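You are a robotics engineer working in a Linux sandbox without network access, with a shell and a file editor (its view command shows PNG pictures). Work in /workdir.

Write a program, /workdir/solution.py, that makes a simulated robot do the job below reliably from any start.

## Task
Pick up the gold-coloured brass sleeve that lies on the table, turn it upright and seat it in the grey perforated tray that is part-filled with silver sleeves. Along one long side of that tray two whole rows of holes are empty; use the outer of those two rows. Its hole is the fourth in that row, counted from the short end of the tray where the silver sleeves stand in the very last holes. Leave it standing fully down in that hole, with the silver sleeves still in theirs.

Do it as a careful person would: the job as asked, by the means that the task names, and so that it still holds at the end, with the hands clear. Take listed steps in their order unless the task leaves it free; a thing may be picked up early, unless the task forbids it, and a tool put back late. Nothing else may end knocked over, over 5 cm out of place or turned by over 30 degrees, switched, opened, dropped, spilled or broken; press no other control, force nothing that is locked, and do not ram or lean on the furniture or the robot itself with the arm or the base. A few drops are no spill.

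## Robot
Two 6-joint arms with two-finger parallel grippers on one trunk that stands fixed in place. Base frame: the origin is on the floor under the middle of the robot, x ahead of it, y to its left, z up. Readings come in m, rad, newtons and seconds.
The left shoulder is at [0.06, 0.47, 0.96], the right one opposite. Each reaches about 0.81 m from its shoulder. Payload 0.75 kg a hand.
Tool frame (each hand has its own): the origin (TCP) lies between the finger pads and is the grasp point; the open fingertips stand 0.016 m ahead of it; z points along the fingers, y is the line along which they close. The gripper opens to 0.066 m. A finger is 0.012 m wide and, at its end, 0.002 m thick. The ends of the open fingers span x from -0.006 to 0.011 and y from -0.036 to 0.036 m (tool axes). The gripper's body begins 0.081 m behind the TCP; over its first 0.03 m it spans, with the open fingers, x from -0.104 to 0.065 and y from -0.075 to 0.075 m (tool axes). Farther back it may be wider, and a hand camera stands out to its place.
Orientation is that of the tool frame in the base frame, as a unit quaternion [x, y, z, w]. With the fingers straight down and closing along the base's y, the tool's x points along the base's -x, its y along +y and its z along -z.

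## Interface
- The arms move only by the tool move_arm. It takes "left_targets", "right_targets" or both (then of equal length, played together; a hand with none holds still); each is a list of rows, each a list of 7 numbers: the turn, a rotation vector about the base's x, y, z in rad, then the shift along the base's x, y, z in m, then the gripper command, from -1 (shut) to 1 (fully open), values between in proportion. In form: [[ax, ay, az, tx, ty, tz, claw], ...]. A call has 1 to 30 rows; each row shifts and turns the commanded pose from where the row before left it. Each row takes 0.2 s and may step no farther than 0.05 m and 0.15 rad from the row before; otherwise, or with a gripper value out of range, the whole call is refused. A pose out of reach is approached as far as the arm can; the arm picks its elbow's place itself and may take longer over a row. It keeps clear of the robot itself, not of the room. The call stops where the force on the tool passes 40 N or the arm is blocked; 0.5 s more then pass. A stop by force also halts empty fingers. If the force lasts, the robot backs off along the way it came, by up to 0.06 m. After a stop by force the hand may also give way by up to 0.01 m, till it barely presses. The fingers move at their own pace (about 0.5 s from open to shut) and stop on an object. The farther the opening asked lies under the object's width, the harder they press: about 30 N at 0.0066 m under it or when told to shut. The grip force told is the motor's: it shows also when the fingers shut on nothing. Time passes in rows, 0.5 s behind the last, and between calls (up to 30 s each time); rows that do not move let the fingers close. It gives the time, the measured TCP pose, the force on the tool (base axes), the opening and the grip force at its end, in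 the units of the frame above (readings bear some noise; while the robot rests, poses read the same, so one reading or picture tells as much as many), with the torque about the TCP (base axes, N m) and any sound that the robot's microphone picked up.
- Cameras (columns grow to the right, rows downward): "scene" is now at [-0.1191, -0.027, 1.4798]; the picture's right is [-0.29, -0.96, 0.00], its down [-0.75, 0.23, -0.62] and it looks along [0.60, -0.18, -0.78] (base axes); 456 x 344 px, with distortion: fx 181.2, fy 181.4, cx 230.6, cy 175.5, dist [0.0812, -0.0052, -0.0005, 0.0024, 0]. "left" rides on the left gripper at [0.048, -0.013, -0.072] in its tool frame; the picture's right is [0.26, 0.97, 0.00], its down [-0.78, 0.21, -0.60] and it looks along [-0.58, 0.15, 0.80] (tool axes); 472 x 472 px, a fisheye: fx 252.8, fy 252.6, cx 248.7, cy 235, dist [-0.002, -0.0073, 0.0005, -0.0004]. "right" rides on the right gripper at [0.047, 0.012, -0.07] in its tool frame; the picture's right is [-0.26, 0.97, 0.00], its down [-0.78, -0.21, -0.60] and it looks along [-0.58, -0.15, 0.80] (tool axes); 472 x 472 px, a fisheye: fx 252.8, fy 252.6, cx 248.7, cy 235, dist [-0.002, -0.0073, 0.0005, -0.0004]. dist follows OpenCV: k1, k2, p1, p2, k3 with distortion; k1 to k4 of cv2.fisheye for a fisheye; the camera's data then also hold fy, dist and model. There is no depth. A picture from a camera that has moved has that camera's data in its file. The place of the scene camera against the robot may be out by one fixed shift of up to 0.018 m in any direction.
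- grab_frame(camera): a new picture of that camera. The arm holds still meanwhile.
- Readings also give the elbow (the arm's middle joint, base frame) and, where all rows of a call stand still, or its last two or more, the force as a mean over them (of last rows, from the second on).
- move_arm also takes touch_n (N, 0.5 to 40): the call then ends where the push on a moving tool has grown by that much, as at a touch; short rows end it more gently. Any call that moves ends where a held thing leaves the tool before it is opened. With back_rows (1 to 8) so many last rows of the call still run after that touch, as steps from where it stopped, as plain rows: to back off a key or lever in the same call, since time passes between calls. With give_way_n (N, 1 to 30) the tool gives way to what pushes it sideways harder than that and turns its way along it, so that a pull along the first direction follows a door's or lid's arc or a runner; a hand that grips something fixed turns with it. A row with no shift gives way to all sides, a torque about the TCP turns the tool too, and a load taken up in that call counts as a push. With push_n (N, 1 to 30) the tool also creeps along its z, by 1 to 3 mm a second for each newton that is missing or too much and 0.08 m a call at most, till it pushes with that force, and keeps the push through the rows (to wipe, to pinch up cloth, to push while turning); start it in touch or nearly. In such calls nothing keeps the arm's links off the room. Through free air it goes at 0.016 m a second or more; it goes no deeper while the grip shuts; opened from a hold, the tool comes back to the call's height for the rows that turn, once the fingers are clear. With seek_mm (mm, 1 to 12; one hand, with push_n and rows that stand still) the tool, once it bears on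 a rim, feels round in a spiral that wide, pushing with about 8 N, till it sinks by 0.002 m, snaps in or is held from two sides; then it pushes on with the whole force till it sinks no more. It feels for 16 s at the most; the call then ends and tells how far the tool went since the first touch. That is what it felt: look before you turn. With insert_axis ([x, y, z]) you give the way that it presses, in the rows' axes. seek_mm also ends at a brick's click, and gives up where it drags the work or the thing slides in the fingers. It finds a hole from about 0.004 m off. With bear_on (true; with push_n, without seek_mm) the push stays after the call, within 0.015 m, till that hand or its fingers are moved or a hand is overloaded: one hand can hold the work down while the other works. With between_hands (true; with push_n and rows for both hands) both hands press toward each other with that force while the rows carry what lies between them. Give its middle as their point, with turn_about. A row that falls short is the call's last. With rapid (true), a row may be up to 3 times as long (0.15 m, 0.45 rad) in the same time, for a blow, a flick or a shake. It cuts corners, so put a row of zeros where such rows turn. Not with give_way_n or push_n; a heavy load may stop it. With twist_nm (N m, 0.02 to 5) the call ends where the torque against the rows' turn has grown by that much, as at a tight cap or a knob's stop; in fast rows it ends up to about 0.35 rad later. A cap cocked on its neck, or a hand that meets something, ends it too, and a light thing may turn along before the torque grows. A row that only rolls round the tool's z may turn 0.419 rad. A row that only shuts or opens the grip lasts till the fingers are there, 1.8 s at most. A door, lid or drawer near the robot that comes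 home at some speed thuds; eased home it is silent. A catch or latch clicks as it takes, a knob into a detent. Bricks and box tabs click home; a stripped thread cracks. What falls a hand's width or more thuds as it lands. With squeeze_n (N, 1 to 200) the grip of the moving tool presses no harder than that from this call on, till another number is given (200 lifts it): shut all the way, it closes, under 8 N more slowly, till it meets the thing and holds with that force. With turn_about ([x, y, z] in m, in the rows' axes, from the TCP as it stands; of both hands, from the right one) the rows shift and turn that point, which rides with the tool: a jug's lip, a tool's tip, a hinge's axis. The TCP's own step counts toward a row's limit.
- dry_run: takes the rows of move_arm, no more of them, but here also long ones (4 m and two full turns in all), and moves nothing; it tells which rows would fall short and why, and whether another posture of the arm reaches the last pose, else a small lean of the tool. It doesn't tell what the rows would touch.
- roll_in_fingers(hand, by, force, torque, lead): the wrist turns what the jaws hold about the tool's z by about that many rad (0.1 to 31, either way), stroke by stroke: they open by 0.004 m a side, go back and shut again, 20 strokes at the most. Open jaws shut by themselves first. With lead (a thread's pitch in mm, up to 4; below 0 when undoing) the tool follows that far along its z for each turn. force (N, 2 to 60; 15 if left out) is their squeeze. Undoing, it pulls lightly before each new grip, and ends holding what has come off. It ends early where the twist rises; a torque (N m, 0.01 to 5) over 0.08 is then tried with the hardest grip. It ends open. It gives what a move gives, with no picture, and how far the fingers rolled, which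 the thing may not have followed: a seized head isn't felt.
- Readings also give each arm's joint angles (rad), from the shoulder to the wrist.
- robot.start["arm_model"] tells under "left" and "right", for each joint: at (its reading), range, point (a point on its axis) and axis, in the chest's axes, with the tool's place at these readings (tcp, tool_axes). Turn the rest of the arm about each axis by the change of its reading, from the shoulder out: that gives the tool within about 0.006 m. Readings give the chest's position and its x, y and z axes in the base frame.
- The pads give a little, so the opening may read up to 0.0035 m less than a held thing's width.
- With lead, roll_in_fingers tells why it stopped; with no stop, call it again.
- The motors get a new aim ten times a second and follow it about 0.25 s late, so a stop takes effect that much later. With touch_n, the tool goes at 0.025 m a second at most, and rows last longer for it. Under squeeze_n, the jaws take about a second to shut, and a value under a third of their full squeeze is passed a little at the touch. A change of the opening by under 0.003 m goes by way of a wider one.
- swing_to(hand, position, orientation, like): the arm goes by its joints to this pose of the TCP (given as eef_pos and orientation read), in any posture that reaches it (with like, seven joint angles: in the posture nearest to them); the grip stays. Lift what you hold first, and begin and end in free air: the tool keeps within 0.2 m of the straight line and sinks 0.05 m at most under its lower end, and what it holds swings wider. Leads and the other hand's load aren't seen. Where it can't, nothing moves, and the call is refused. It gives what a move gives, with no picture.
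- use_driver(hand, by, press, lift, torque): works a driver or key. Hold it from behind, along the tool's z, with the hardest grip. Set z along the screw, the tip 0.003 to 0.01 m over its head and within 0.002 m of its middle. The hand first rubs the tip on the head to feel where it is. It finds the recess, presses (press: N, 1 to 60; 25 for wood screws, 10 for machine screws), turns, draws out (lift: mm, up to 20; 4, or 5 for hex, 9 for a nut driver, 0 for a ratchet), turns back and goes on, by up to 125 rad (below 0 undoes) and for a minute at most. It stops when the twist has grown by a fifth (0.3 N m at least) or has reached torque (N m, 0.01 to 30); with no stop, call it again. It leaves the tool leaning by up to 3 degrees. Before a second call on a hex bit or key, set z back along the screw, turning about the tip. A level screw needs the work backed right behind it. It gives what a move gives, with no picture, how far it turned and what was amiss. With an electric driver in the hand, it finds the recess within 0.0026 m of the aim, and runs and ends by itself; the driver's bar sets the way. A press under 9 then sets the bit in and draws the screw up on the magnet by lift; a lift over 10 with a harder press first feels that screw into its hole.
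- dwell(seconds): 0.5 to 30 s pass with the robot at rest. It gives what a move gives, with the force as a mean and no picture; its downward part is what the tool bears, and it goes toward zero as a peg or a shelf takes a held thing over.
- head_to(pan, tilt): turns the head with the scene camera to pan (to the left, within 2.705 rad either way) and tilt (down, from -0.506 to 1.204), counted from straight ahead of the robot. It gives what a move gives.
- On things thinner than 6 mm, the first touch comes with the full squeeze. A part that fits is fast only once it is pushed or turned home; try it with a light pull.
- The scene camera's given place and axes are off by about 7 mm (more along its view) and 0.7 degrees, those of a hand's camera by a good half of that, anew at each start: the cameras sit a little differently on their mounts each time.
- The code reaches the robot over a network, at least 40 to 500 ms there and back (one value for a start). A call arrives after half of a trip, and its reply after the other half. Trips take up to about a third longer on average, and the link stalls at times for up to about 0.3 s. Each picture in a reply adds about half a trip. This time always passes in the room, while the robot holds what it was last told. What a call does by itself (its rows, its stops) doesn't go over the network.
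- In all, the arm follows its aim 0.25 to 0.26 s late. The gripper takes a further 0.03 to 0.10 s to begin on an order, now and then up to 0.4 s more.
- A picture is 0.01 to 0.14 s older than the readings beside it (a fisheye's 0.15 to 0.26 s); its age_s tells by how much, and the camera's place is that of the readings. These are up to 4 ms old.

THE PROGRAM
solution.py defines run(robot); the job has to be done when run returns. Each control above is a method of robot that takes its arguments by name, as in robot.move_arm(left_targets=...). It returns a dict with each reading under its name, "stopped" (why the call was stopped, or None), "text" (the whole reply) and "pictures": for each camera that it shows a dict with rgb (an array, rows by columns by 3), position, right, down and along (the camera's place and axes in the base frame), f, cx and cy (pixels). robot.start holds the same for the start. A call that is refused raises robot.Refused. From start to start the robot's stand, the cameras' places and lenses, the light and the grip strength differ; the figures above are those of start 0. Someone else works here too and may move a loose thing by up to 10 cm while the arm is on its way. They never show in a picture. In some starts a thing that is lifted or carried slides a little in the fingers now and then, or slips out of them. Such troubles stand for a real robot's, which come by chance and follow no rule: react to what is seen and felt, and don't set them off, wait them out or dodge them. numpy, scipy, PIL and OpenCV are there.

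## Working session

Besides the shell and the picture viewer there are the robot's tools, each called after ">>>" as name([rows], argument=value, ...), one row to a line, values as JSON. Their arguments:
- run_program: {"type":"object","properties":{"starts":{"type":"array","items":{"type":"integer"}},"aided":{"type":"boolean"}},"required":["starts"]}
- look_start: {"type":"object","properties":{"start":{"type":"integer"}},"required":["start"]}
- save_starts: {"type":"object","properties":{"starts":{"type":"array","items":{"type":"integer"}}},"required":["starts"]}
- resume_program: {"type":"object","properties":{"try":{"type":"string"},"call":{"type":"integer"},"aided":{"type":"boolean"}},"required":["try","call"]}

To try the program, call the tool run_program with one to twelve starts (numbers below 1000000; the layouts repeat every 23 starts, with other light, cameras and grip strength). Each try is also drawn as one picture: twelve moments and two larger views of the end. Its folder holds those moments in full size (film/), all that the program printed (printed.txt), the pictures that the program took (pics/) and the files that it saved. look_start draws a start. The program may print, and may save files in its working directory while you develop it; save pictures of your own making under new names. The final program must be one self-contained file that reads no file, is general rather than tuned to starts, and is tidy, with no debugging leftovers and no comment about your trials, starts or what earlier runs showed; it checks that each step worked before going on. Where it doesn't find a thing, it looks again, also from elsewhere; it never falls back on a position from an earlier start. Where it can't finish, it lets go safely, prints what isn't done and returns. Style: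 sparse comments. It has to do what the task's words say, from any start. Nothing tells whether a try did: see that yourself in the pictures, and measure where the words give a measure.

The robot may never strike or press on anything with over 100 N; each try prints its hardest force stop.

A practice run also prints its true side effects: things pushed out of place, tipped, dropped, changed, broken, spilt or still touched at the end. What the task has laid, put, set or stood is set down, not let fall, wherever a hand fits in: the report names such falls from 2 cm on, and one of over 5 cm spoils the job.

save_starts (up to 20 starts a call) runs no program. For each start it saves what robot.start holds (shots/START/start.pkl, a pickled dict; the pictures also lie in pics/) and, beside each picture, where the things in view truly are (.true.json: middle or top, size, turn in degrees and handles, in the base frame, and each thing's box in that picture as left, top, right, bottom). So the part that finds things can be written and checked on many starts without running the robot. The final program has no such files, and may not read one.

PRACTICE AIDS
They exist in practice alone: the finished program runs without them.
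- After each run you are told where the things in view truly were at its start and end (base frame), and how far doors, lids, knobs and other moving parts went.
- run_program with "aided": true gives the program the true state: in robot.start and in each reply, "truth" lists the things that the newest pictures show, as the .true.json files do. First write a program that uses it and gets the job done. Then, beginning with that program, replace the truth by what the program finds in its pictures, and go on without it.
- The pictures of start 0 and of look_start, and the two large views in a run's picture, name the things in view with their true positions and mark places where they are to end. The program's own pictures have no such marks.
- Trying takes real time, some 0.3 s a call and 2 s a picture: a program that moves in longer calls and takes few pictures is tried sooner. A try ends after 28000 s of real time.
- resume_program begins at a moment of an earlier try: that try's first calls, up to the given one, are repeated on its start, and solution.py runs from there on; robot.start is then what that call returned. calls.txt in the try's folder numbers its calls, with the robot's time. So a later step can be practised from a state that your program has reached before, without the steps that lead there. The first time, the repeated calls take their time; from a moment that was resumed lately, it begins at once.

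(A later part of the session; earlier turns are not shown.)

View /workdir/viz/end.png

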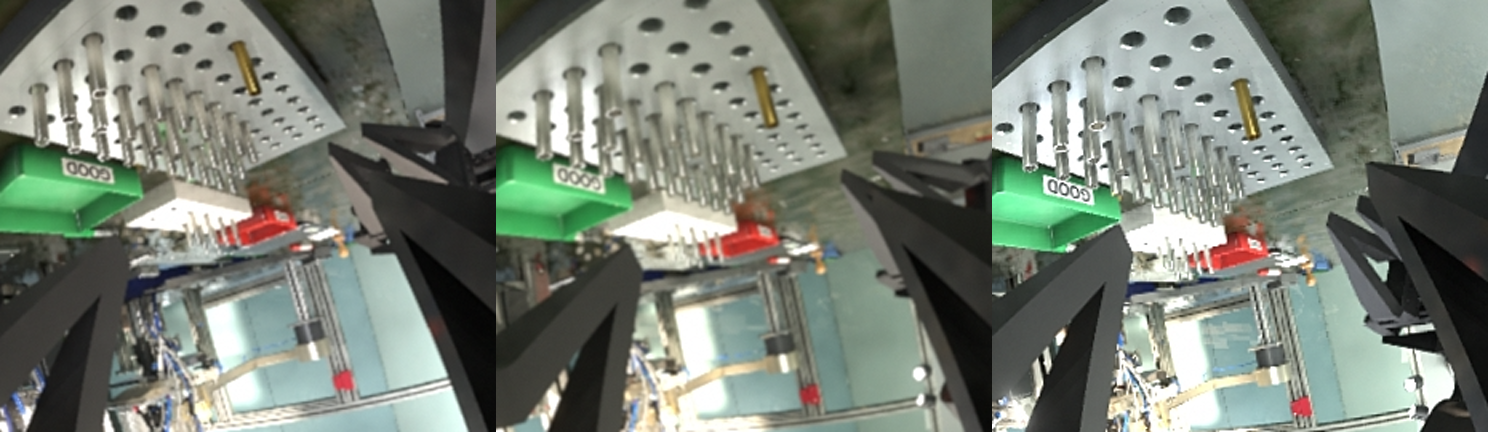

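>>> run_program(starts=[402517,451288,519743,573060,628914,667305,714529,768092,823671,879406,931158,987234])

```text
start 402517: the program ran to its end; ended at 113 s after 97 calls; force stops 0; side effects: none; picture: runs/019_start402517/film.png
truly, at the start (base frame, m): brass sleeve middle [0.338, 0.149, 0.784], turned -90.0 degrees; front row tray hole top [0.315, -0.144, 0.782], turned -90.0 degrees; metal sleeve middle [0.359, -0.1, 0.814], turned -21.0 degrees; metal sleeve middle [0.359, -0.122, 0.814], turned 2.0 degrees; metal sleeve middle [0.359, -0.078, 0.814], turned -44.0 degrees; metal sleeve middle [0.359, -0.144, 0.814], turned 25.0 degrees; metal sleeve middle [0.381, -0.122, 0.814], turned 163.0 degrees; metal sleeve middle [0.381, -0.078, 0.814], turned 140.0 degrees; metal sleeve middle [0.359, -0.056, 0.814], turned -67.0 degrees; metal sleeve middle [0.381, -0.144, 0.814], turned -174.0 degrees; metal sleeve middle [0.359, -0.166, 0.814], turned 48.0 degrees; metal sleeve middle [0.381, -0.056, 0.814], turned 117.0 degrees; metal sleeve middle [0.403, -0.1, 0.814], turned 10.0 degrees; metal sleeve middle [0.403, -0.122, 0.814], turned 33.0 degrees; metal sleeve middle [0.381, -0.166, 0.814], turned -151.0 degrees; metal sleeve middle [0.403, -0.078, 0.814], turned -13.0 degrees
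truly, at the end (base frame, m): brass sleeve middle [0.316, -0.144, 0.814], turned 17.0 degrees; front row tray hole top [0.315, -0.144, 0.782], turned -90.0 degrees; metal sleeve middle [0.359, -0.211, 0.814], turned 71.0 degrees; metal sleeve middle [0.381, -0.211, 0.814], turned -105.0 degrees; metal sleeve middle [0.403, -0.211, 0.814], turned 125.0 degrees; metal sleeve middle [0.381, -0.189, 0.814], turned -128.0 degrees; metal sleeve middle [0.359, -0.166, 0.814], turned 48.0 degrees; metal sleeve middle [0.403, -0.189, 0.814], turned 102.0 degrees; metal sleeve middle [0.381, -0.167, 0.814], turned -151.0 degrees; metal sleeve middle [0.403, -0.166, 0.814], turned 79.0 degrees; metal sleeve middle [0.359, -0.144, 0.814], turned 25.0 degrees; metal sleeve middle [0.381, -0.144, 0.814], turned -174.0 degrees; metal sleeve middle [0.403, -0.144, 0.814], turned 56.0 degrees; metal sleeve middle [0.359, -0.122, 0.814], turned 2.0 degrees; metal sleeve middle [0.381, -0.122, 0.814], turned 163.0 degrees; metal sleeve middle [0.403, -0.122, 0.814], turned 33.0 degrees
The brass sleeve is seated.

start 451288: the program ran to its end; ended at 121 s after 86 calls; force stops 0; side effects: none; picture: runs/019_start451288/film.png
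truly, at the start (base frame, m): brass sleeve middle [0.388, 0.149, 0.784], turned -90.0 degrees; front row tray hole top [0.365, -0.144, 0.782], turned -90.0 degrees; metal sleeve middle [0.409, -0.122, 0.814], turned 2.0 degrees; metal sleeve middle [0.409, -0.144, 0.814], turned 25.0 degrees; metal sleeve middle [0.409, -0.1, 0.814], turned -21.0 degrees; metal sleeve middle [0.409, -0.167, 0.814], turned 48.0 degrees; metal sleeve middle [0.431, -0.122, 0.814], turned 163.0 degrees; metal sleeve middle [0.431, -0.144, 0.814], turned -174.0 degrees; metal sleeve middle [0.431, -0.167, 0.814], turned -151.0 degrees; metal sleeve middle [0.409, -0.078, 0.814], turned -44.0 degrees; metal sleeve middle [0.453, -0.122, 0.814], turned 33.0 degrees; metal sleeve middle [0.453, -0.144, 0.814], turned 56.0 degrees; metal sleeve middle [0.431, -0.078, 0.814], turned 140.0 degrees; metal sleeve middle [0.431, -0.189, 0.814], turned -128.0 degrees; metal sleeve middle [0.453, -0.1, 0.814], turned 10.0 degrees; metal sleeve middle [0.453, -0.167, 0.814], turned 79.0 degrees
truly, at the end (base frame, m): brass sleeve middle [0.365, -0.145, 0.814], turned 32.0 degrees; front row tray hole top [0.365, -0.144, 0.782], turned -90.0 degrees; metal sleeve middle [0.409, -0.211, 0.814], turned 71.0 degrees; metal sleeve middle [0.431, -0.211, 0.814], turned -105.0 degrees; metal sleeve middle [0.431, -0.189, 0.814], turned -128.0 degrees; metal sleeve middle [0.453, -0.211, 0.814], turned 125.0 degrees; metal sleeve middle [0.409, -0.167, 0.814], turned 48.0 degrees; metal sleeve middle [0.453, -0.189, 0.814], turned 102.0 degrees; metal sleeve middle [0.431, -0.167, 0.814], turned -151.0 degrees; metal sleeve middle [0.409, -0.144, 0.814], turned 25.0 degrees; metal sleeve middle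 [0.453, -0.167, 0.814], turned 79.0 degrees; metal sleeve middle [0.431, -0.144, 0.814], turned -174.0 degrees; metal sleeve middle [0.409, -0.122, 0.814], turned 2.0 degrees; metal sleeve middle [0.453, -0.144, 0.814], turned 56.0 degrees; metal sleeve middle [0.431, -0.122, 0.814], turned 163.0 degrees; metal sleeve middle [0.409, -0.1, 0.814], turned -21.0 degrees
The brass sleeve is seated.

start 519743: the program ran to its end; ended at 166 s after 109 calls; force stops 0; side effects: none; picture: runs/019_start519743/film.png
truly, at the start (base frame, m): brass sleeve middle [0.438, 0.099, 0.784], turned -90.0 degrees; front row tray hole top [0.415, -0.194, 0.782], turned -90.0 degrees; metal sleeve middle [0.459, -0.128, 0.814], turned -44.0 degrees; metal sleeve middle [0.459, -0.15, 0.814], turned -21.0 degrees; metal sleeve middle [0.459, -0.106, 0.814], turned -67.0 degrees; metal sleeve middle [0.459, -0.172, 0.814], turned 2.0 degrees; metal sleeve middle [0.459, -0.194, 0.814], turned 25.0 degrees; metal sleeve middle [0.459, -0.216, 0.814], turned 48.0 degrees; metal sleeve middle [0.481, -0.128, 0.814], turned 140.0 degrees; metal sleeve middle [0.481, -0.106, 0.814], turned 117.0 degrees; metal sleeve middle [0.481, -0.172, 0.814], turned 163.0 degrees; metal sleeve middle [0.481, -0.084, 0.814], turned 94.0 degrees; metal sleeve middle [0.481, -0.194, 0.814], turned -174.0 degrees; part-filled sleeve tray middle [0.47, -0.15, 0.796], turned -90.0 degrees; metal sleeve middle [0.481, -0.216, 0.814], turned -151.0 degrees; metal sleeve middle [0.503, -0.128, 0.814], turned -13.0 degrees
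truly, at the end (base frame, m): brass sleeve middle [0.415, -0.193, 0.814], turned 31.0 degrees; front row tray hole top [0.414, -0.193, 0.782], turned -90.0 degrees; metal sleeve middle [0.458, -0.26, 0.814], turned 71.0 degrees; metal sleeve middle [0.48, -0.26, 0.814], turned -105.0 degrees; metal sleeve middle [0.458, -0.216, 0.814], turned 48.0 degrees; metal sleeve middle [0.48, -0.238, 0.814], turned -128.0 degrees; metal sleeve middle [0.458, -0.193, 0.814], turned 25.0 degrees; metal sleeve middle [0.48, -0.216, 0.814], turned -151.0 degrees; metal sleeve middle [0.502, -0.26, 0.814], turned 125.0 degrees; metal sleeve middle [0.502, -0.238, 0.814], turned 102.0 degrees; metal sleeve middle [0.458, -0.171, 0.814], turned 2.0 degrees; metal sleeve middle [0.48, -0.193, 0.814], turned -174.0 degrees; metal sleeve middle [0.502, -0.216, 0.814], turned 79.0 degrees; metal sleeve middle [0.48, -0.171, 0.814], turned 163.0 degrees; metal sleeve middle [0.459, -0.149, 0.814], turned -21.0 degrees; metal sleeve middle [0.502, -0.194, 0.814], turned 56.0 degrees
The brass sleeve is seated.

start 573060: the program ran to its end; ended at 150 s after 93 calls; force stops 0; side effects: none; picture: runs/019_start573060/film.png
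truly, at the start (base frame, m): brass sleeve middle [0.338, 0.149, 0.784], turned -90.0 degrees; front row tray hole top [0.315, -0.144, 0.782], turned -90.0 degrees; metal sleeve middle [0.359, -0.144, 0.814], turned 25.0 degrees; metal sleeve middle [0.359, -0.122, 0.814], turned 2.0 degrees; metal sleeve middle [0.359, -0.166, 0.814], turned 48.0 degrees; metal sleeve middle [0.359, -0.1, 0.814], turned -21.0 degrees; metal sleeve middle [0.381, -0.144, 0.814], turned -174.0 degrees; metal sleeve middle [0.381, -0.122, 0.814], turned 163.0 degrees; metal sleeve middle [0.381, -0.166, 0.814], turned -151.0 degrees; metal sleeve middle [0.359, -0.078, 0.814], turned -44.0 degrees; metal sleeve middle [0.381, -0.189, 0.814], turned -128.0 degrees; metal sleeve middle [0.403, -0.144, 0.814], turned 56.0 degrees; metal sleeve middle [0.359, -0.211, 0.814], turned 71.0 degrees; metal sleeve middle [0.403, -0.122, 0.814], turned 33.0 degrees; metal sleeve middle [0.381, -0.078, 0.814], turned 140.0 degrees; metal sleeve middle [0.403, -0.166, 0.814], turned 79.0 degrees
truly, at the end (base frame, m): brass sleeve middle [0.315, -0.146, 0.814], turned 12.0 degrees; front row tray hole top [0.315, -0.144, 0.782], turned -90.0 degrees; metal sleeve middle [0.359, -0.211, 0.814], turned 71.0 degrees; metal sleeve middle [0.381, -0.211, 0.814], turned -105.0 degrees; metal sleeve middle [0.403, -0.211, 0.814], turned 125.0 degrees; metal sleeve middle [0.381, -0.189, 0.814], turned -128.0 degrees; metal sleeve middle [0.359, -0.167, 0.814], turned 48.0 degrees; metal sleeve middle [0.403, -0.189, 0.814], turned 102.0 degrees; metal sleeve middle [0.381, -0.167, 0.814], turned -151.0 degrees; metal sleeve middle [0.403, -0.167, 0.814], turned 79.0 degrees; metal sleeve middle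 [0.359, -0.144, 0.814], turned 25.0 degrees; metal sleeve middle [0.381, -0.144, 0.814], turned -174.0 degrees; metal sleeve middle [0.403, -0.144, 0.814], turned 56.0 degrees; metal sleeve middle [0.359, -0.122, 0.814], turned 2.0 degrees; metal sleeve middle [0.381, -0.122, 0.814], turned 163.0 degrees; metal sleeve middle [0.403, -0.122, 0.814], turned 33.0 degrees
The brass sleeve is seated.

start 628914: the program ran to its end; ended at 128 s after 87 calls; force stops 0; side effects: none; picture: runs/019_start628914/film.png
truly, at the start (base frame, m): brass sleeve middle [0.388, 0.149, 0.784], turned -90.0 degrees; front row tray hole top [0.365, -0.144, 0.782], turned -90.0 degrees; metal sleeve middle [0.409, -0.122, 0.814], turned 2.0 degrees; metal sleeve middle [0.409, -0.144, 0.814], turned 25.0 degrees; metal sleeve middle [0.409, -0.1, 0.814], turned -21.0 degrees; metal sleeve middle [0.409, -0.166, 0.814], turned 48.0 degrees; metal sleeve middle [0.409, -0.078, 0.814], turned -44.0 degrees; metal sleeve middle [0.431, -0.122, 0.814], turned 163.0 degrees; metal sleeve middle [0.431, -0.144, 0.814], turned -174.0 degrees; metal sleeve middle [0.409, -0.056, 0.814], turned -67.0 degrees; metal sleeve middle [0.431, -0.166, 0.814], turned -151.0 degrees; metal sleeve middle [0.431, -0.078, 0.814], turned 140.0 degrees; metal sleeve middle [0.409, -0.211, 0.814], turned 71.0 degrees; metal sleeve middle [0.431, -0.189, 0.814], turned -128.0 degrees; metal sleeve middle [0.453, -0.122, 0.814], turned 33.0 degrees; metal sleeve middle [0.453, -0.144, 0.814], turned 56.0 degrees
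truly, at the end (base frame, m): brass sleeve middle [0.366, -0.145, 0.814], turned 38.0 degrees; front row tray hole top [0.365, -0.144, 0.782], turned -90.0 degrees; metal sleeve middle [0.409, -0.211, 0.814], turned 71.0 degrees; metal sleeve middle [0.431, -0.211, 0.814], turned -105.0 degrees; metal sleeve middle [0.431, -0.189, 0.814], turned -128.0 degrees; metal sleeve middle [0.453, -0.211, 0.814], turned 125.0 degrees; metal sleeve middle [0.409, -0.166, 0.814], turned 48.0 degrees; metal sleeve middle [0.453, -0.189, 0.814], turned 102.0 degrees; metal sleeve middle [0.431, -0.167, 0.814], turned -151.0 degrees; metal sleeve middle [0.409, -0.144, 0.814], turned 25.0 degrees; metal sleeve middle [0.453, -0.166, 0.814], turned 79.0 degrees; metal sleeve middle [0.431, -0.144, 0.814], turned -174.0 degrees; metal sleeve middle [0.409, -0.122, 0.814], turned 2.0 degrees; metal sleeve middle [0.453, -0.144, 0.814], turned 56.0 degrees; metal sleeve middle [0.431, -0.122, 0.814], turned 163.0 degrees; metal sleeve middle [0.409, -0.1, 0.814], turned -21.0 degrees
The brass sleeve is seated.

start 667305: the program ran to its end; ended at 105 s after 88 calls; force stops 0; side effects: none; picture: runs/019_start667305/film.png
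truly, at the start (base frame, m): brass sleeve middle [0.438, 0.099, 0.784], turned -90.0 degrees; front row tray hole top [0.415, -0.194, 0.782], turned -90.0 degrees; metal sleeve middle [0.459, -0.217, 0.814], turned 48.0 degrees; metal sleeve middle [0.459, -0.194, 0.814], turned 25.0 degrees; metal sleeve middle [0.459, -0.261, 0.814], turned 71.0 degrees; metal sleeve middle [0.459, -0.172, 0.814], turned 2.0 degrees; metal sleeve middle [0.459, -0.15, 0.814], turned -21.0 degrees; metal sleeve middle [0.481, -0.217, 0.814], turned -151.0 degrees; metal sleeve middle [0.481, -0.239, 0.814], turned -128.0 degrees; metal sleeve middle [0.481, -0.194, 0.814], turned -174.0 degrees; metal sleeve middle [0.481, -0.261, 0.814], turned -105.0 degrees; metal sleeve middle [0.481, -0.172, 0.814], turned 163.0 degrees; metal sleeve middle [0.503, -0.217, 0.814], turned 79.0 degrees; metal sleeve middle [0.503, -0.239, 0.814], turned 102.0 degrees; metal sleeve middle [0.503, -0.194, 0.814], turned 56.0 degrees; metal sleeve middle [0.503, -0.261, 0.814], turned 125.0 degrees
truly, at the end (base frame, m): brass sleeve middle [0.416, -0.196, 0.814], turned 25.0 degrees; front row tray hole top [0.415, -0.194, 0.782], turned -90.0 degrees; metal sleeve middle [0.459, -0.261, 0.814], turned 71.0 degrees; metal sleeve middle [0.481, -0.261, 0.814], turned -105.0 degrees; metal sleeve middle [0.459, -0.217, 0.814], turned 48.0 degrees; metal sleeve middle [0.481, -0.239, 0.814], turned -128.0 degrees; metal sleeve middle [0.459, -0.194, 0.814], turned 25.0 degrees; metal sleeve middle [0.481, -0.217, 0.814], turned -151.0 degrees; metal sleeve middle [0.503, -0.261, 0.814], turned 125.0 degrees; metal sleeve middle [0.503, -0.239, 0.814], turned 102.0 degrees; metal sleeve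 middle [0.459, -0.172, 0.814], turned 2.0 degrees; metal sleeve middle [0.481, -0.194, 0.814], turned -174.0 degrees; metal sleeve middle [0.503, -0.217, 0.814], turned 79.0 degrees; metal sleeve middle [0.481, -0.172, 0.814], turned 163.0 degrees; metal sleeve middle [0.459, -0.15, 0.814], turned -21.0 degrees; metal sleeve middle [0.503, -0.172, 0.814], turned 33.0 degrees
The brass sleeve is seated.

start 714529: the program ran to its end; ended at 135 s after 98 calls; force stops 0; side effects: none; picture: runs/019_start714529/film.png
truly, at the start (base frame, m): brass sleeve middle [0.388, 0.149, 0.784], turned -90.0 degrees; front row tray hole top [0.365, -0.144, 0.782], turned -90.0 degrees; metal sleeve middle [0.409, -0.166, 0.814], turned 48.0 degrees; metal sleeve middle [0.409, -0.144, 0.814], turned 25.0 degrees; metal sleeve middle [0.409, -0.122, 0.814], turned 2.0 degrees; metal sleeve middle [0.409, -0.211, 0.814], turned 71.0 degrees; metal sleeve middle [0.409, -0.1, 0.814], turned -21.0 degrees; metal sleeve middle [0.431, -0.166, 0.814], turned -151.0 degrees; metal sleeve middle [0.431, -0.144, 0.814], turned -174.0 degrees; metal sleeve middle [0.431, -0.189, 0.814], turned -128.0 degrees; metal sleeve middle [0.431, -0.122, 0.814], turned 163.0 degrees; metal sleeve middle [0.431, -0.211, 0.814], turned -105.0 degrees; metal sleeve middle [0.409, -0.078, 0.814], turned -44.0 degrees; metal sleeve middle [0.453, -0.166, 0.814], turned 79.0 degrees; metal sleeve middle [0.453, -0.144, 0.814], turned 56.0 degrees; metal sleeve middle [0.453, -0.189, 0.814], turned 102.0 degrees
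truly, at the end (base frame, m): brass sleeve middle [0.366, -0.144, 0.814], turned 30.0 degrees; front row tray hole top [0.365, -0.144, 0.782], turned -90.0 degrees; metal sleeve middle [0.409, -0.211, 0.814], turned 71.0 degrees; metal sleeve middle [0.431, -0.211, 0.814], turned -105.0 degrees; metal sleeve middle [0.431, -0.189, 0.814], turned -128.0 degrees; metal sleeve middle [0.453, -0.211, 0.814], turned 125.0 degrees; metal sleeve middle [0.409, -0.166, 0.814], turned 48.0 degrees; metal sleeve middle [0.453, -0.189, 0.814], turned 102.0 degrees; metal sleeve middle [0.431, -0.166, 0.814], turned -151.0 degrees; metal sleeve middle [0.409, -0.144, 0.814], turned 25.0 degrees; metal sleeve middle [0.453, -0.166, 0.814], turned 79.0 degrees; metal sleeve middle [0.431, -0.144, 0.814], turned -174.0 degrees; metal sleeve middle [0.409, -0.122, 0.814], turned 2.0 degrees; metal sleeve middle [0.453, -0.144, 0.814], turned 56.0 degrees; metal sleeve middle [0.431, -0.122, 0.814], turned 163.0 degrees; metal sleeve middle [0.409, -0.1, 0.814], turned -21.0 degrees
The brass sleeve is seated.

start 768092: the program ran to its end; ended at 168 s after 110 calls; force stops 0; side effects: none; picture: runs/019_start768092/film.png
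truly, at the start (base frame, m): brass sleeve middle [0.338, 0.149, 0.784], turned -90.0 degrees; front row tray hole top [0.315, -0.144, 0.782], turned -90.0 degrees; metal sleeve middle [0.403, -0.011, 0.814], turned -82.0 degrees; metal sleeve middle [0.381, -0.034, 0.814], turned 94.0 degrees; metal sleeve middle [0.403, -0.034, 0.814], turned -59.0 degrees; metal sleeve middle [0.359, -0.056, 0.814], turned -67.0 degrees; metal sleeve middle [0.359, -0.122, 0.814], turned 2.0 degrees; metal sleeve middle [0.359, -0.1, 0.814], turned -21.0 degrees; metal sleeve middle [0.522, 0.14, 0.818], turned -10.0 degrees; metal sleeve middle [0.381, -0.056, 0.814], turned 117.0 degrees; metal sleeve middle [0.522, 0.104, 0.818], turned 30.0 degrees; metal sleeve middle [0.359, -0.144, 0.814], turned 25.0 degrees; metal sleeve middle [0.359, -0.078, 0.814], turned -44.0 degrees; metal sleeve middle [0.522, 0.176, 0.818], turned -50.0 degrees; metal sleeve middle [0.359, -0.167, 0.814], turned 48.0 degrees; metal sleeve middle [0.403, -0.056, 0.814], turned -36.0 degrees
truly, at the end (base frame, m): brass sleeve middle [0.316, -0.145, 0.814], turned 50.0 degrees; front row tray hole top [0.315, -0.144, 0.782], turned -90.0 degrees; metal sleeve middle [0.359, -0.211, 0.814], turned 71.0 degrees; metal sleeve middle [0.381, -0.211, 0.814], turned -105.0 degrees; metal sleeve middle [0.403, -0.211, 0.814], turned 125.0 degrees; metal sleeve middle [0.381, -0.189, 0.814], turned -128.0 degrees; metal sleeve middle [0.403, -0.189, 0.814], turned 102.0 degrees; metal sleeve middle [0.359, -0.167, 0.814], turned 48.0 degrees; metal sleeve middle [0.381, -0.167, 0.814], turned -151.0 degrees; metal sleeve middle [0.403, -0.167, 0.814], turned 79.0 degrees; metal sleeve middle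 [0.359, -0.144, 0.814], turned 25.0 degrees; metal sleeve middle [0.381, -0.144, 0.814], turned -174.0 degrees; metal sleeve middle [0.403, -0.144, 0.814], turned 56.0 degrees; metal sleeve middle [0.359, -0.122, 0.814], turned 2.0 degrees; metal sleeve middle [0.381, -0.122, 0.814], turned 163.0 degrees; metal sleeve middle [0.403, -0.122, 0.814], turned 33.0 degrees
The brass sleeve is seated.

start 823671: the program ran to its end; ended at 140 s after 88 calls; force stops 0; side effects: none; picture: runs/019_start823671/film.png
truly, at the start (base frame, m): brass sleeve middle [0.388, 0.149, 0.784], turned -90.0 degrees; front row tray hole top [0.365, -0.144, 0.782], turned -90.0 degrees; metal sleeve middle [0.431, -0.034, 0.814], turned 94.0 degrees; metal sleeve middle [0.409, -0.056, 0.814], turned -67.0 degrees; metal sleeve middle [0.453, -0.034, 0.814], turned -59.0 degrees; metal sleeve middle [0.431, -0.056, 0.814], turned 117.0 degrees; metal sleeve middle [0.409, -0.1, 0.814], turned -21.0 degrees; metal sleeve middle [0.409, -0.122, 0.814], turned 2.0 degrees; metal sleeve middle [0.409, -0.078, 0.814], turned -44.0 degrees; metal sleeve middle [0.453, -0.056, 0.814], turned -36.0 degrees; metal sleeve middle [0.409, -0.144, 0.814], turned 25.0 degrees; metal sleeve middle [0.409, -0.166, 0.814], turned 48.0 degrees; metal sleeve middle [0.431, -0.078, 0.814], turned 140.0 degrees; metal sleeve middle [0.572, 0.14, 0.818], turned -10.0 degrees; metal sleeve middle [0.431, -0.122, 0.814], turned 163.0 degrees; metal sleeve middle [0.572, 0.104, 0.818], turned 30.0 degrees
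truly, at the end (base frame, m): brass sleeve middle [0.365, -0.145, 0.814], turned 23.0 degrees; front row tray hole top [0.365, -0.144, 0.782], turned -90.0 degrees; metal sleeve middle [0.409, -0.211, 0.814], turned 71.0 degrees; metal sleeve middle [0.431, -0.211, 0.814], turned -105.0 degrees; metal sleeve middle [0.431, -0.189, 0.814], turned -128.0 degrees; metal sleeve middle [0.453, -0.211, 0.814], turned 125.0 degrees; metal sleeve middle [0.409, -0.166, 0.814], turned 48.0 degrees; metal sleeve middle [0.453, -0.189, 0.814], turned 102.0 degrees; metal sleeve middle [0.431, -0.166, 0.814], turned -151.0 degrees; metal sleeve middle [0.409, -0.144, 0.814], turned 25.0 degrees; metal sleeve middle [0.453, -0.166, 0.814], turned 79.0 degrees; metal sleeve middle [0.431, -0.144, 0.814], turned -174.0 degrees; metal sleeve middle [0.409, -0.122, 0.814], turned 2.0 degrees; metal sleeve middle [0.453, -0.144, 0.814], turned 56.0 degrees; metal sleeve middle [0.431, -0.122, 0.814], turned 163.0 degrees; metal sleeve middle [0.409, -0.1, 0.814], turned -21.0 degrees
The brass sleeve is seated.

start 879406: the program ran to its end; ended at 160 s after 99 calls; force stops 0; side effects: none; picture: runs/019_start879406/film.png
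truly, at the start (base frame, m): brass sleeve middle [0.338, 0.149, 0.784], turned -90.0 degrees; front row tray hole top [0.315, -0.144, 0.782], turned -90.0 degrees; metal sleeve middle [0.359, -0.144, 0.814], turned 25.0 degrees; metal sleeve middle [0.359, -0.167, 0.814], turned 48.0 degrees; metal sleeve middle [0.359, -0.122, 0.814], turned 2.0 degrees; metal sleeve middle [0.381, -0.144, 0.814], turned -174.0 degrees; metal sleeve middle [0.381, -0.167, 0.814], turned -151.0 degrees; metal sleeve middle [0.359, -0.1, 0.814], turned -21.0 degrees; metal sleeve middle [0.381, -0.122, 0.814], turned 163.0 degrees; metal sleeve middle [0.359, -0.211, 0.814], turned 71.0 degrees; metal sleeve middle [0.381, -0.189, 0.814], turned -128.0 degrees; metal sleeve middle [0.359, -0.078, 0.814], turned -44.0 degrees; metal sleeve middle [0.381, -0.211, 0.814], turned -105.0 degrees; metal sleeve middle [0.403, -0.144, 0.814], turned 56.0 degrees; metal sleeve middle [0.403, -0.167, 0.814], turned 79.0 degrees; metal sleeve middle [0.403, -0.122, 0.814], turned 33.0 degrees
truly, at the end (base frame, m): brass sleeve middle [0.315, -0.145, 0.814], turned 17.0 degrees; front row tray hole top [0.315, -0.144, 0.782], turned -90.0 degrees; metal sleeve middle [0.359, -0.211, 0.814], turned 71.0 degrees; metal sleeve middle [0.381, -0.211, 0.814], turned -105.0 degrees; metal sleeve middle [0.403, -0.211, 0.814], turned 125.0 degrees; metal sleeve middle [0.381, -0.189, 0.814], turned -128.0 degrees; metal sleeve middle [0.359, -0.167, 0.814], turned 48.0 degrees; metal sleeve middle [0.403, -0.189, 0.814], turned 102.0 degrees; metal sleeve middle [0.381, -0.167, 0.814], turned -151.0 degrees; metal sleeve middle [0.403, -0.167, 0.814], turned 79.0 degrees; metal sleeve middle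 [0.359, -0.144, 0.814], turned 25.0 degrees; metal sleeve middle [0.381, -0.144, 0.814], turned -174.0 degrees; metal sleeve middle [0.403, -0.144, 0.814], turned 56.0 degrees; metal sleeve middle [0.359, -0.122, 0.814], turned 2.0 degrees; metal sleeve middle [0.381, -0.122, 0.814], turned 163.0 degrees; metal sleeve middle [0.403, -0.122, 0.814], turned 33.0 degrees
The brass sleeve is seated.

start 931158: the program ran to its end; ended at 143 s after 87 calls; force stops 0; side effects: none; picture: runs/019_start931158/film.png
truly, at the start (base frame, m): brass sleeve middle [0.438, 0.099, 0.784], turned -90.0 degrees; front row tray hole top [0.415, -0.194, 0.782], turned -90.0 degrees; metal sleeve middle [0.459, -0.217, 0.814], turned 48.0 degrees; metal sleeve middle [0.459, -0.194, 0.814], turned 25.0 degrees; metal sleeve middle [0.459, -0.172, 0.814], turned 2.0 degrees; metal sleeve middle [0.459, -0.261, 0.814], turned 71.0 degrees; metal sleeve middle [0.459, -0.15, 0.814], turned -21.0 degrees; metal sleeve middle [0.481, -0.217, 0.814], turned -151.0 degrees; metal sleeve middle [0.481, -0.194, 0.814], turned -174.0 degrees; metal sleeve middle [0.481, -0.239, 0.814], turned -128.0 degrees; metal sleeve middle [0.481, -0.172, 0.814], turned 163.0 degrees; metal sleeve middle [0.459, -0.128, 0.814], turned -44.0 degrees; metal sleeve middle [0.481, -0.261, 0.814], turned -105.0 degrees; metal sleeve middle [0.503, -0.217, 0.814], turned 79.0 degrees; metal sleeve middle [0.503, -0.194, 0.814], turned 56.0 degrees; metal sleeve middle [0.503, -0.239, 0.814], turned 102.0 degrees
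truly, at the end (base frame, m): brass sleeve middle [0.416, -0.195, 0.814], turned -11.0 degrees; front row tray hole top [0.415, -0.194, 0.782], turned -90.0 degrees; metal sleeve middle [0.459, -0.261, 0.814], turned 71.0 degrees; metal sleeve middle [0.481, -0.261, 0.814], turned -105.0 degrees; metal sleeve middle [0.459, -0.217, 0.814], turned 48.0 degrees; metal sleeve middle [0.481, -0.239, 0.814], turned -128.0 degrees; metal sleeve middle [0.459, -0.194, 0.814], turned 25.0 degrees; metal sleeve middle [0.503, -0.261, 0.814], turned 125.0 degrees; metal sleeve middle [0.481, -0.217, 0.814], turned -151.0 degrees; metal sleeve middle [0.503, -0.239, 0.814], turned 102.0 degrees; metal sleeve middle [0.459, -0.172, 0.814], turned 2.0 degrees; metal sleeve middle [0.481, -0.194, 0.814], turned -174.0 degrees; metal sleeve middle [0.503, -0.217, 0.814], turned 79.0 degrees; metal sleeve middle [0.481, -0.172, 0.814], turned 163.0 degrees; metal sleeve middle [0.459, -0.15, 0.814], turned -21.0 degrees; metal sleeve middle [0.503, -0.194, 0.814], turned 56.0 degrees
The brass sleeve is seated.

start 987234: the program ran to its end; ended at 106 s after 86 calls; force stops 0; side effects: none; picture: runs/019_start987234/film.png
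truly, at the start (base frame, m): brass sleeve middle [0.388, 0.149, 0.784], turned -90.0 degrees; front row tray hole top [0.365, -0.144, 0.782], turned -90.0 degrees; metal sleeve middle [0.409, -0.1, 0.814], turned -21.0 degrees; metal sleeve middle [0.409, -0.122, 0.814], turned 2.0 degrees; metal sleeve middle [0.409, -0.078, 0.814], turned -44.0 degrees; metal sleeve middle [0.409, -0.144, 0.814], turned 25.0 degrees; metal sleeve middle [0.409, -0.056, 0.814], turned -67.0 degrees; metal sleeve middle [0.409, -0.166, 0.814], turned 48.0 degrees; metal sleeve middle [0.431, -0.122, 0.814], turned 163.0 degrees; metal sleeve middle [0.431, -0.078, 0.814], turned 140.0 degrees; metal sleeve middle [0.431, -0.144, 0.814], turned -174.0 degrees; metal sleeve middle [0.431, -0.056, 0.814], turned 117.0 degrees; metal sleeve middle [0.431, -0.166, 0.814], turned -151.0 degrees; metal sleeve middle [0.453, -0.1, 0.814], turned 10.0 degrees; metal sleeve middle [0.453, -0.122, 0.814], turned 33.0 degrees; metal sleeve middle [0.431, -0.034, 0.814], turned 94.0 degrees
truly, at the end (base frame, m): brass sleeve middle [0.365, -0.145, 0.814], turned 34.0 degrees; front row tray hole top [0.365, -0.144, 0.782], turned -90.0 degrees; metal sleeve middle [0.409, -0.211, 0.814], turned 71.0 degrees; metal sleeve middle [0.431, -0.211, 0.814], turned -105.0 degrees; metal sleeve middle [0.431, -0.189, 0.814], turned -128.0 degrees; metal sleeve middle [0.453, -0.211, 0.814], turned 125.0 degrees; metal sleeve middle [0.409, -0.166, 0.814], turned 48.0 degrees; metal sleeve middle [0.453, -0.189, 0.814], turned 102.0 degrees; metal sleeve middle [0.431, -0.166, 0.814], turned -151.0 degrees; metal sleeve middle [0.409, -0.144, 0.814], turned 25.0 degrees; metal sleeve middle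 [0.453, -0.166, 0.814], turned 79.0 degrees; metal sleeve middle [0.431, -0.144, 0.814], turned -174.0 degrees; metal sleeve middle [0.409, -0.122, 0.814], turned 2.0 degrees; metal sleeve middle [0.453, -0.144, 0.814], turned 56.0 degrees; metal sleeve middle [0.431, -0.122, 0.814], turned 163.0 degrees; metal sleeve middle [0.409, -0.1, 0.814], turned -21.0 degrees
The brass sleeve is seated.
```

```bash
cd /workdir && md5sum solution.py runs/018_start10437/solution.py runs/019_start987234/solution.py && cat runs/01[89]_*/printed.txt | sort | uniq -c
```

```text
c6ae3d4797b976ae242451c29cc4151b  solution.py
c6ae3d4797b976ae242451c29cc4151b  runs/018_start10437/solution.py
c6ae3d4797b976ae242451c29cc4151b  runs/019_start987234/solution.py
     24 The brass sleeve is seated.
```

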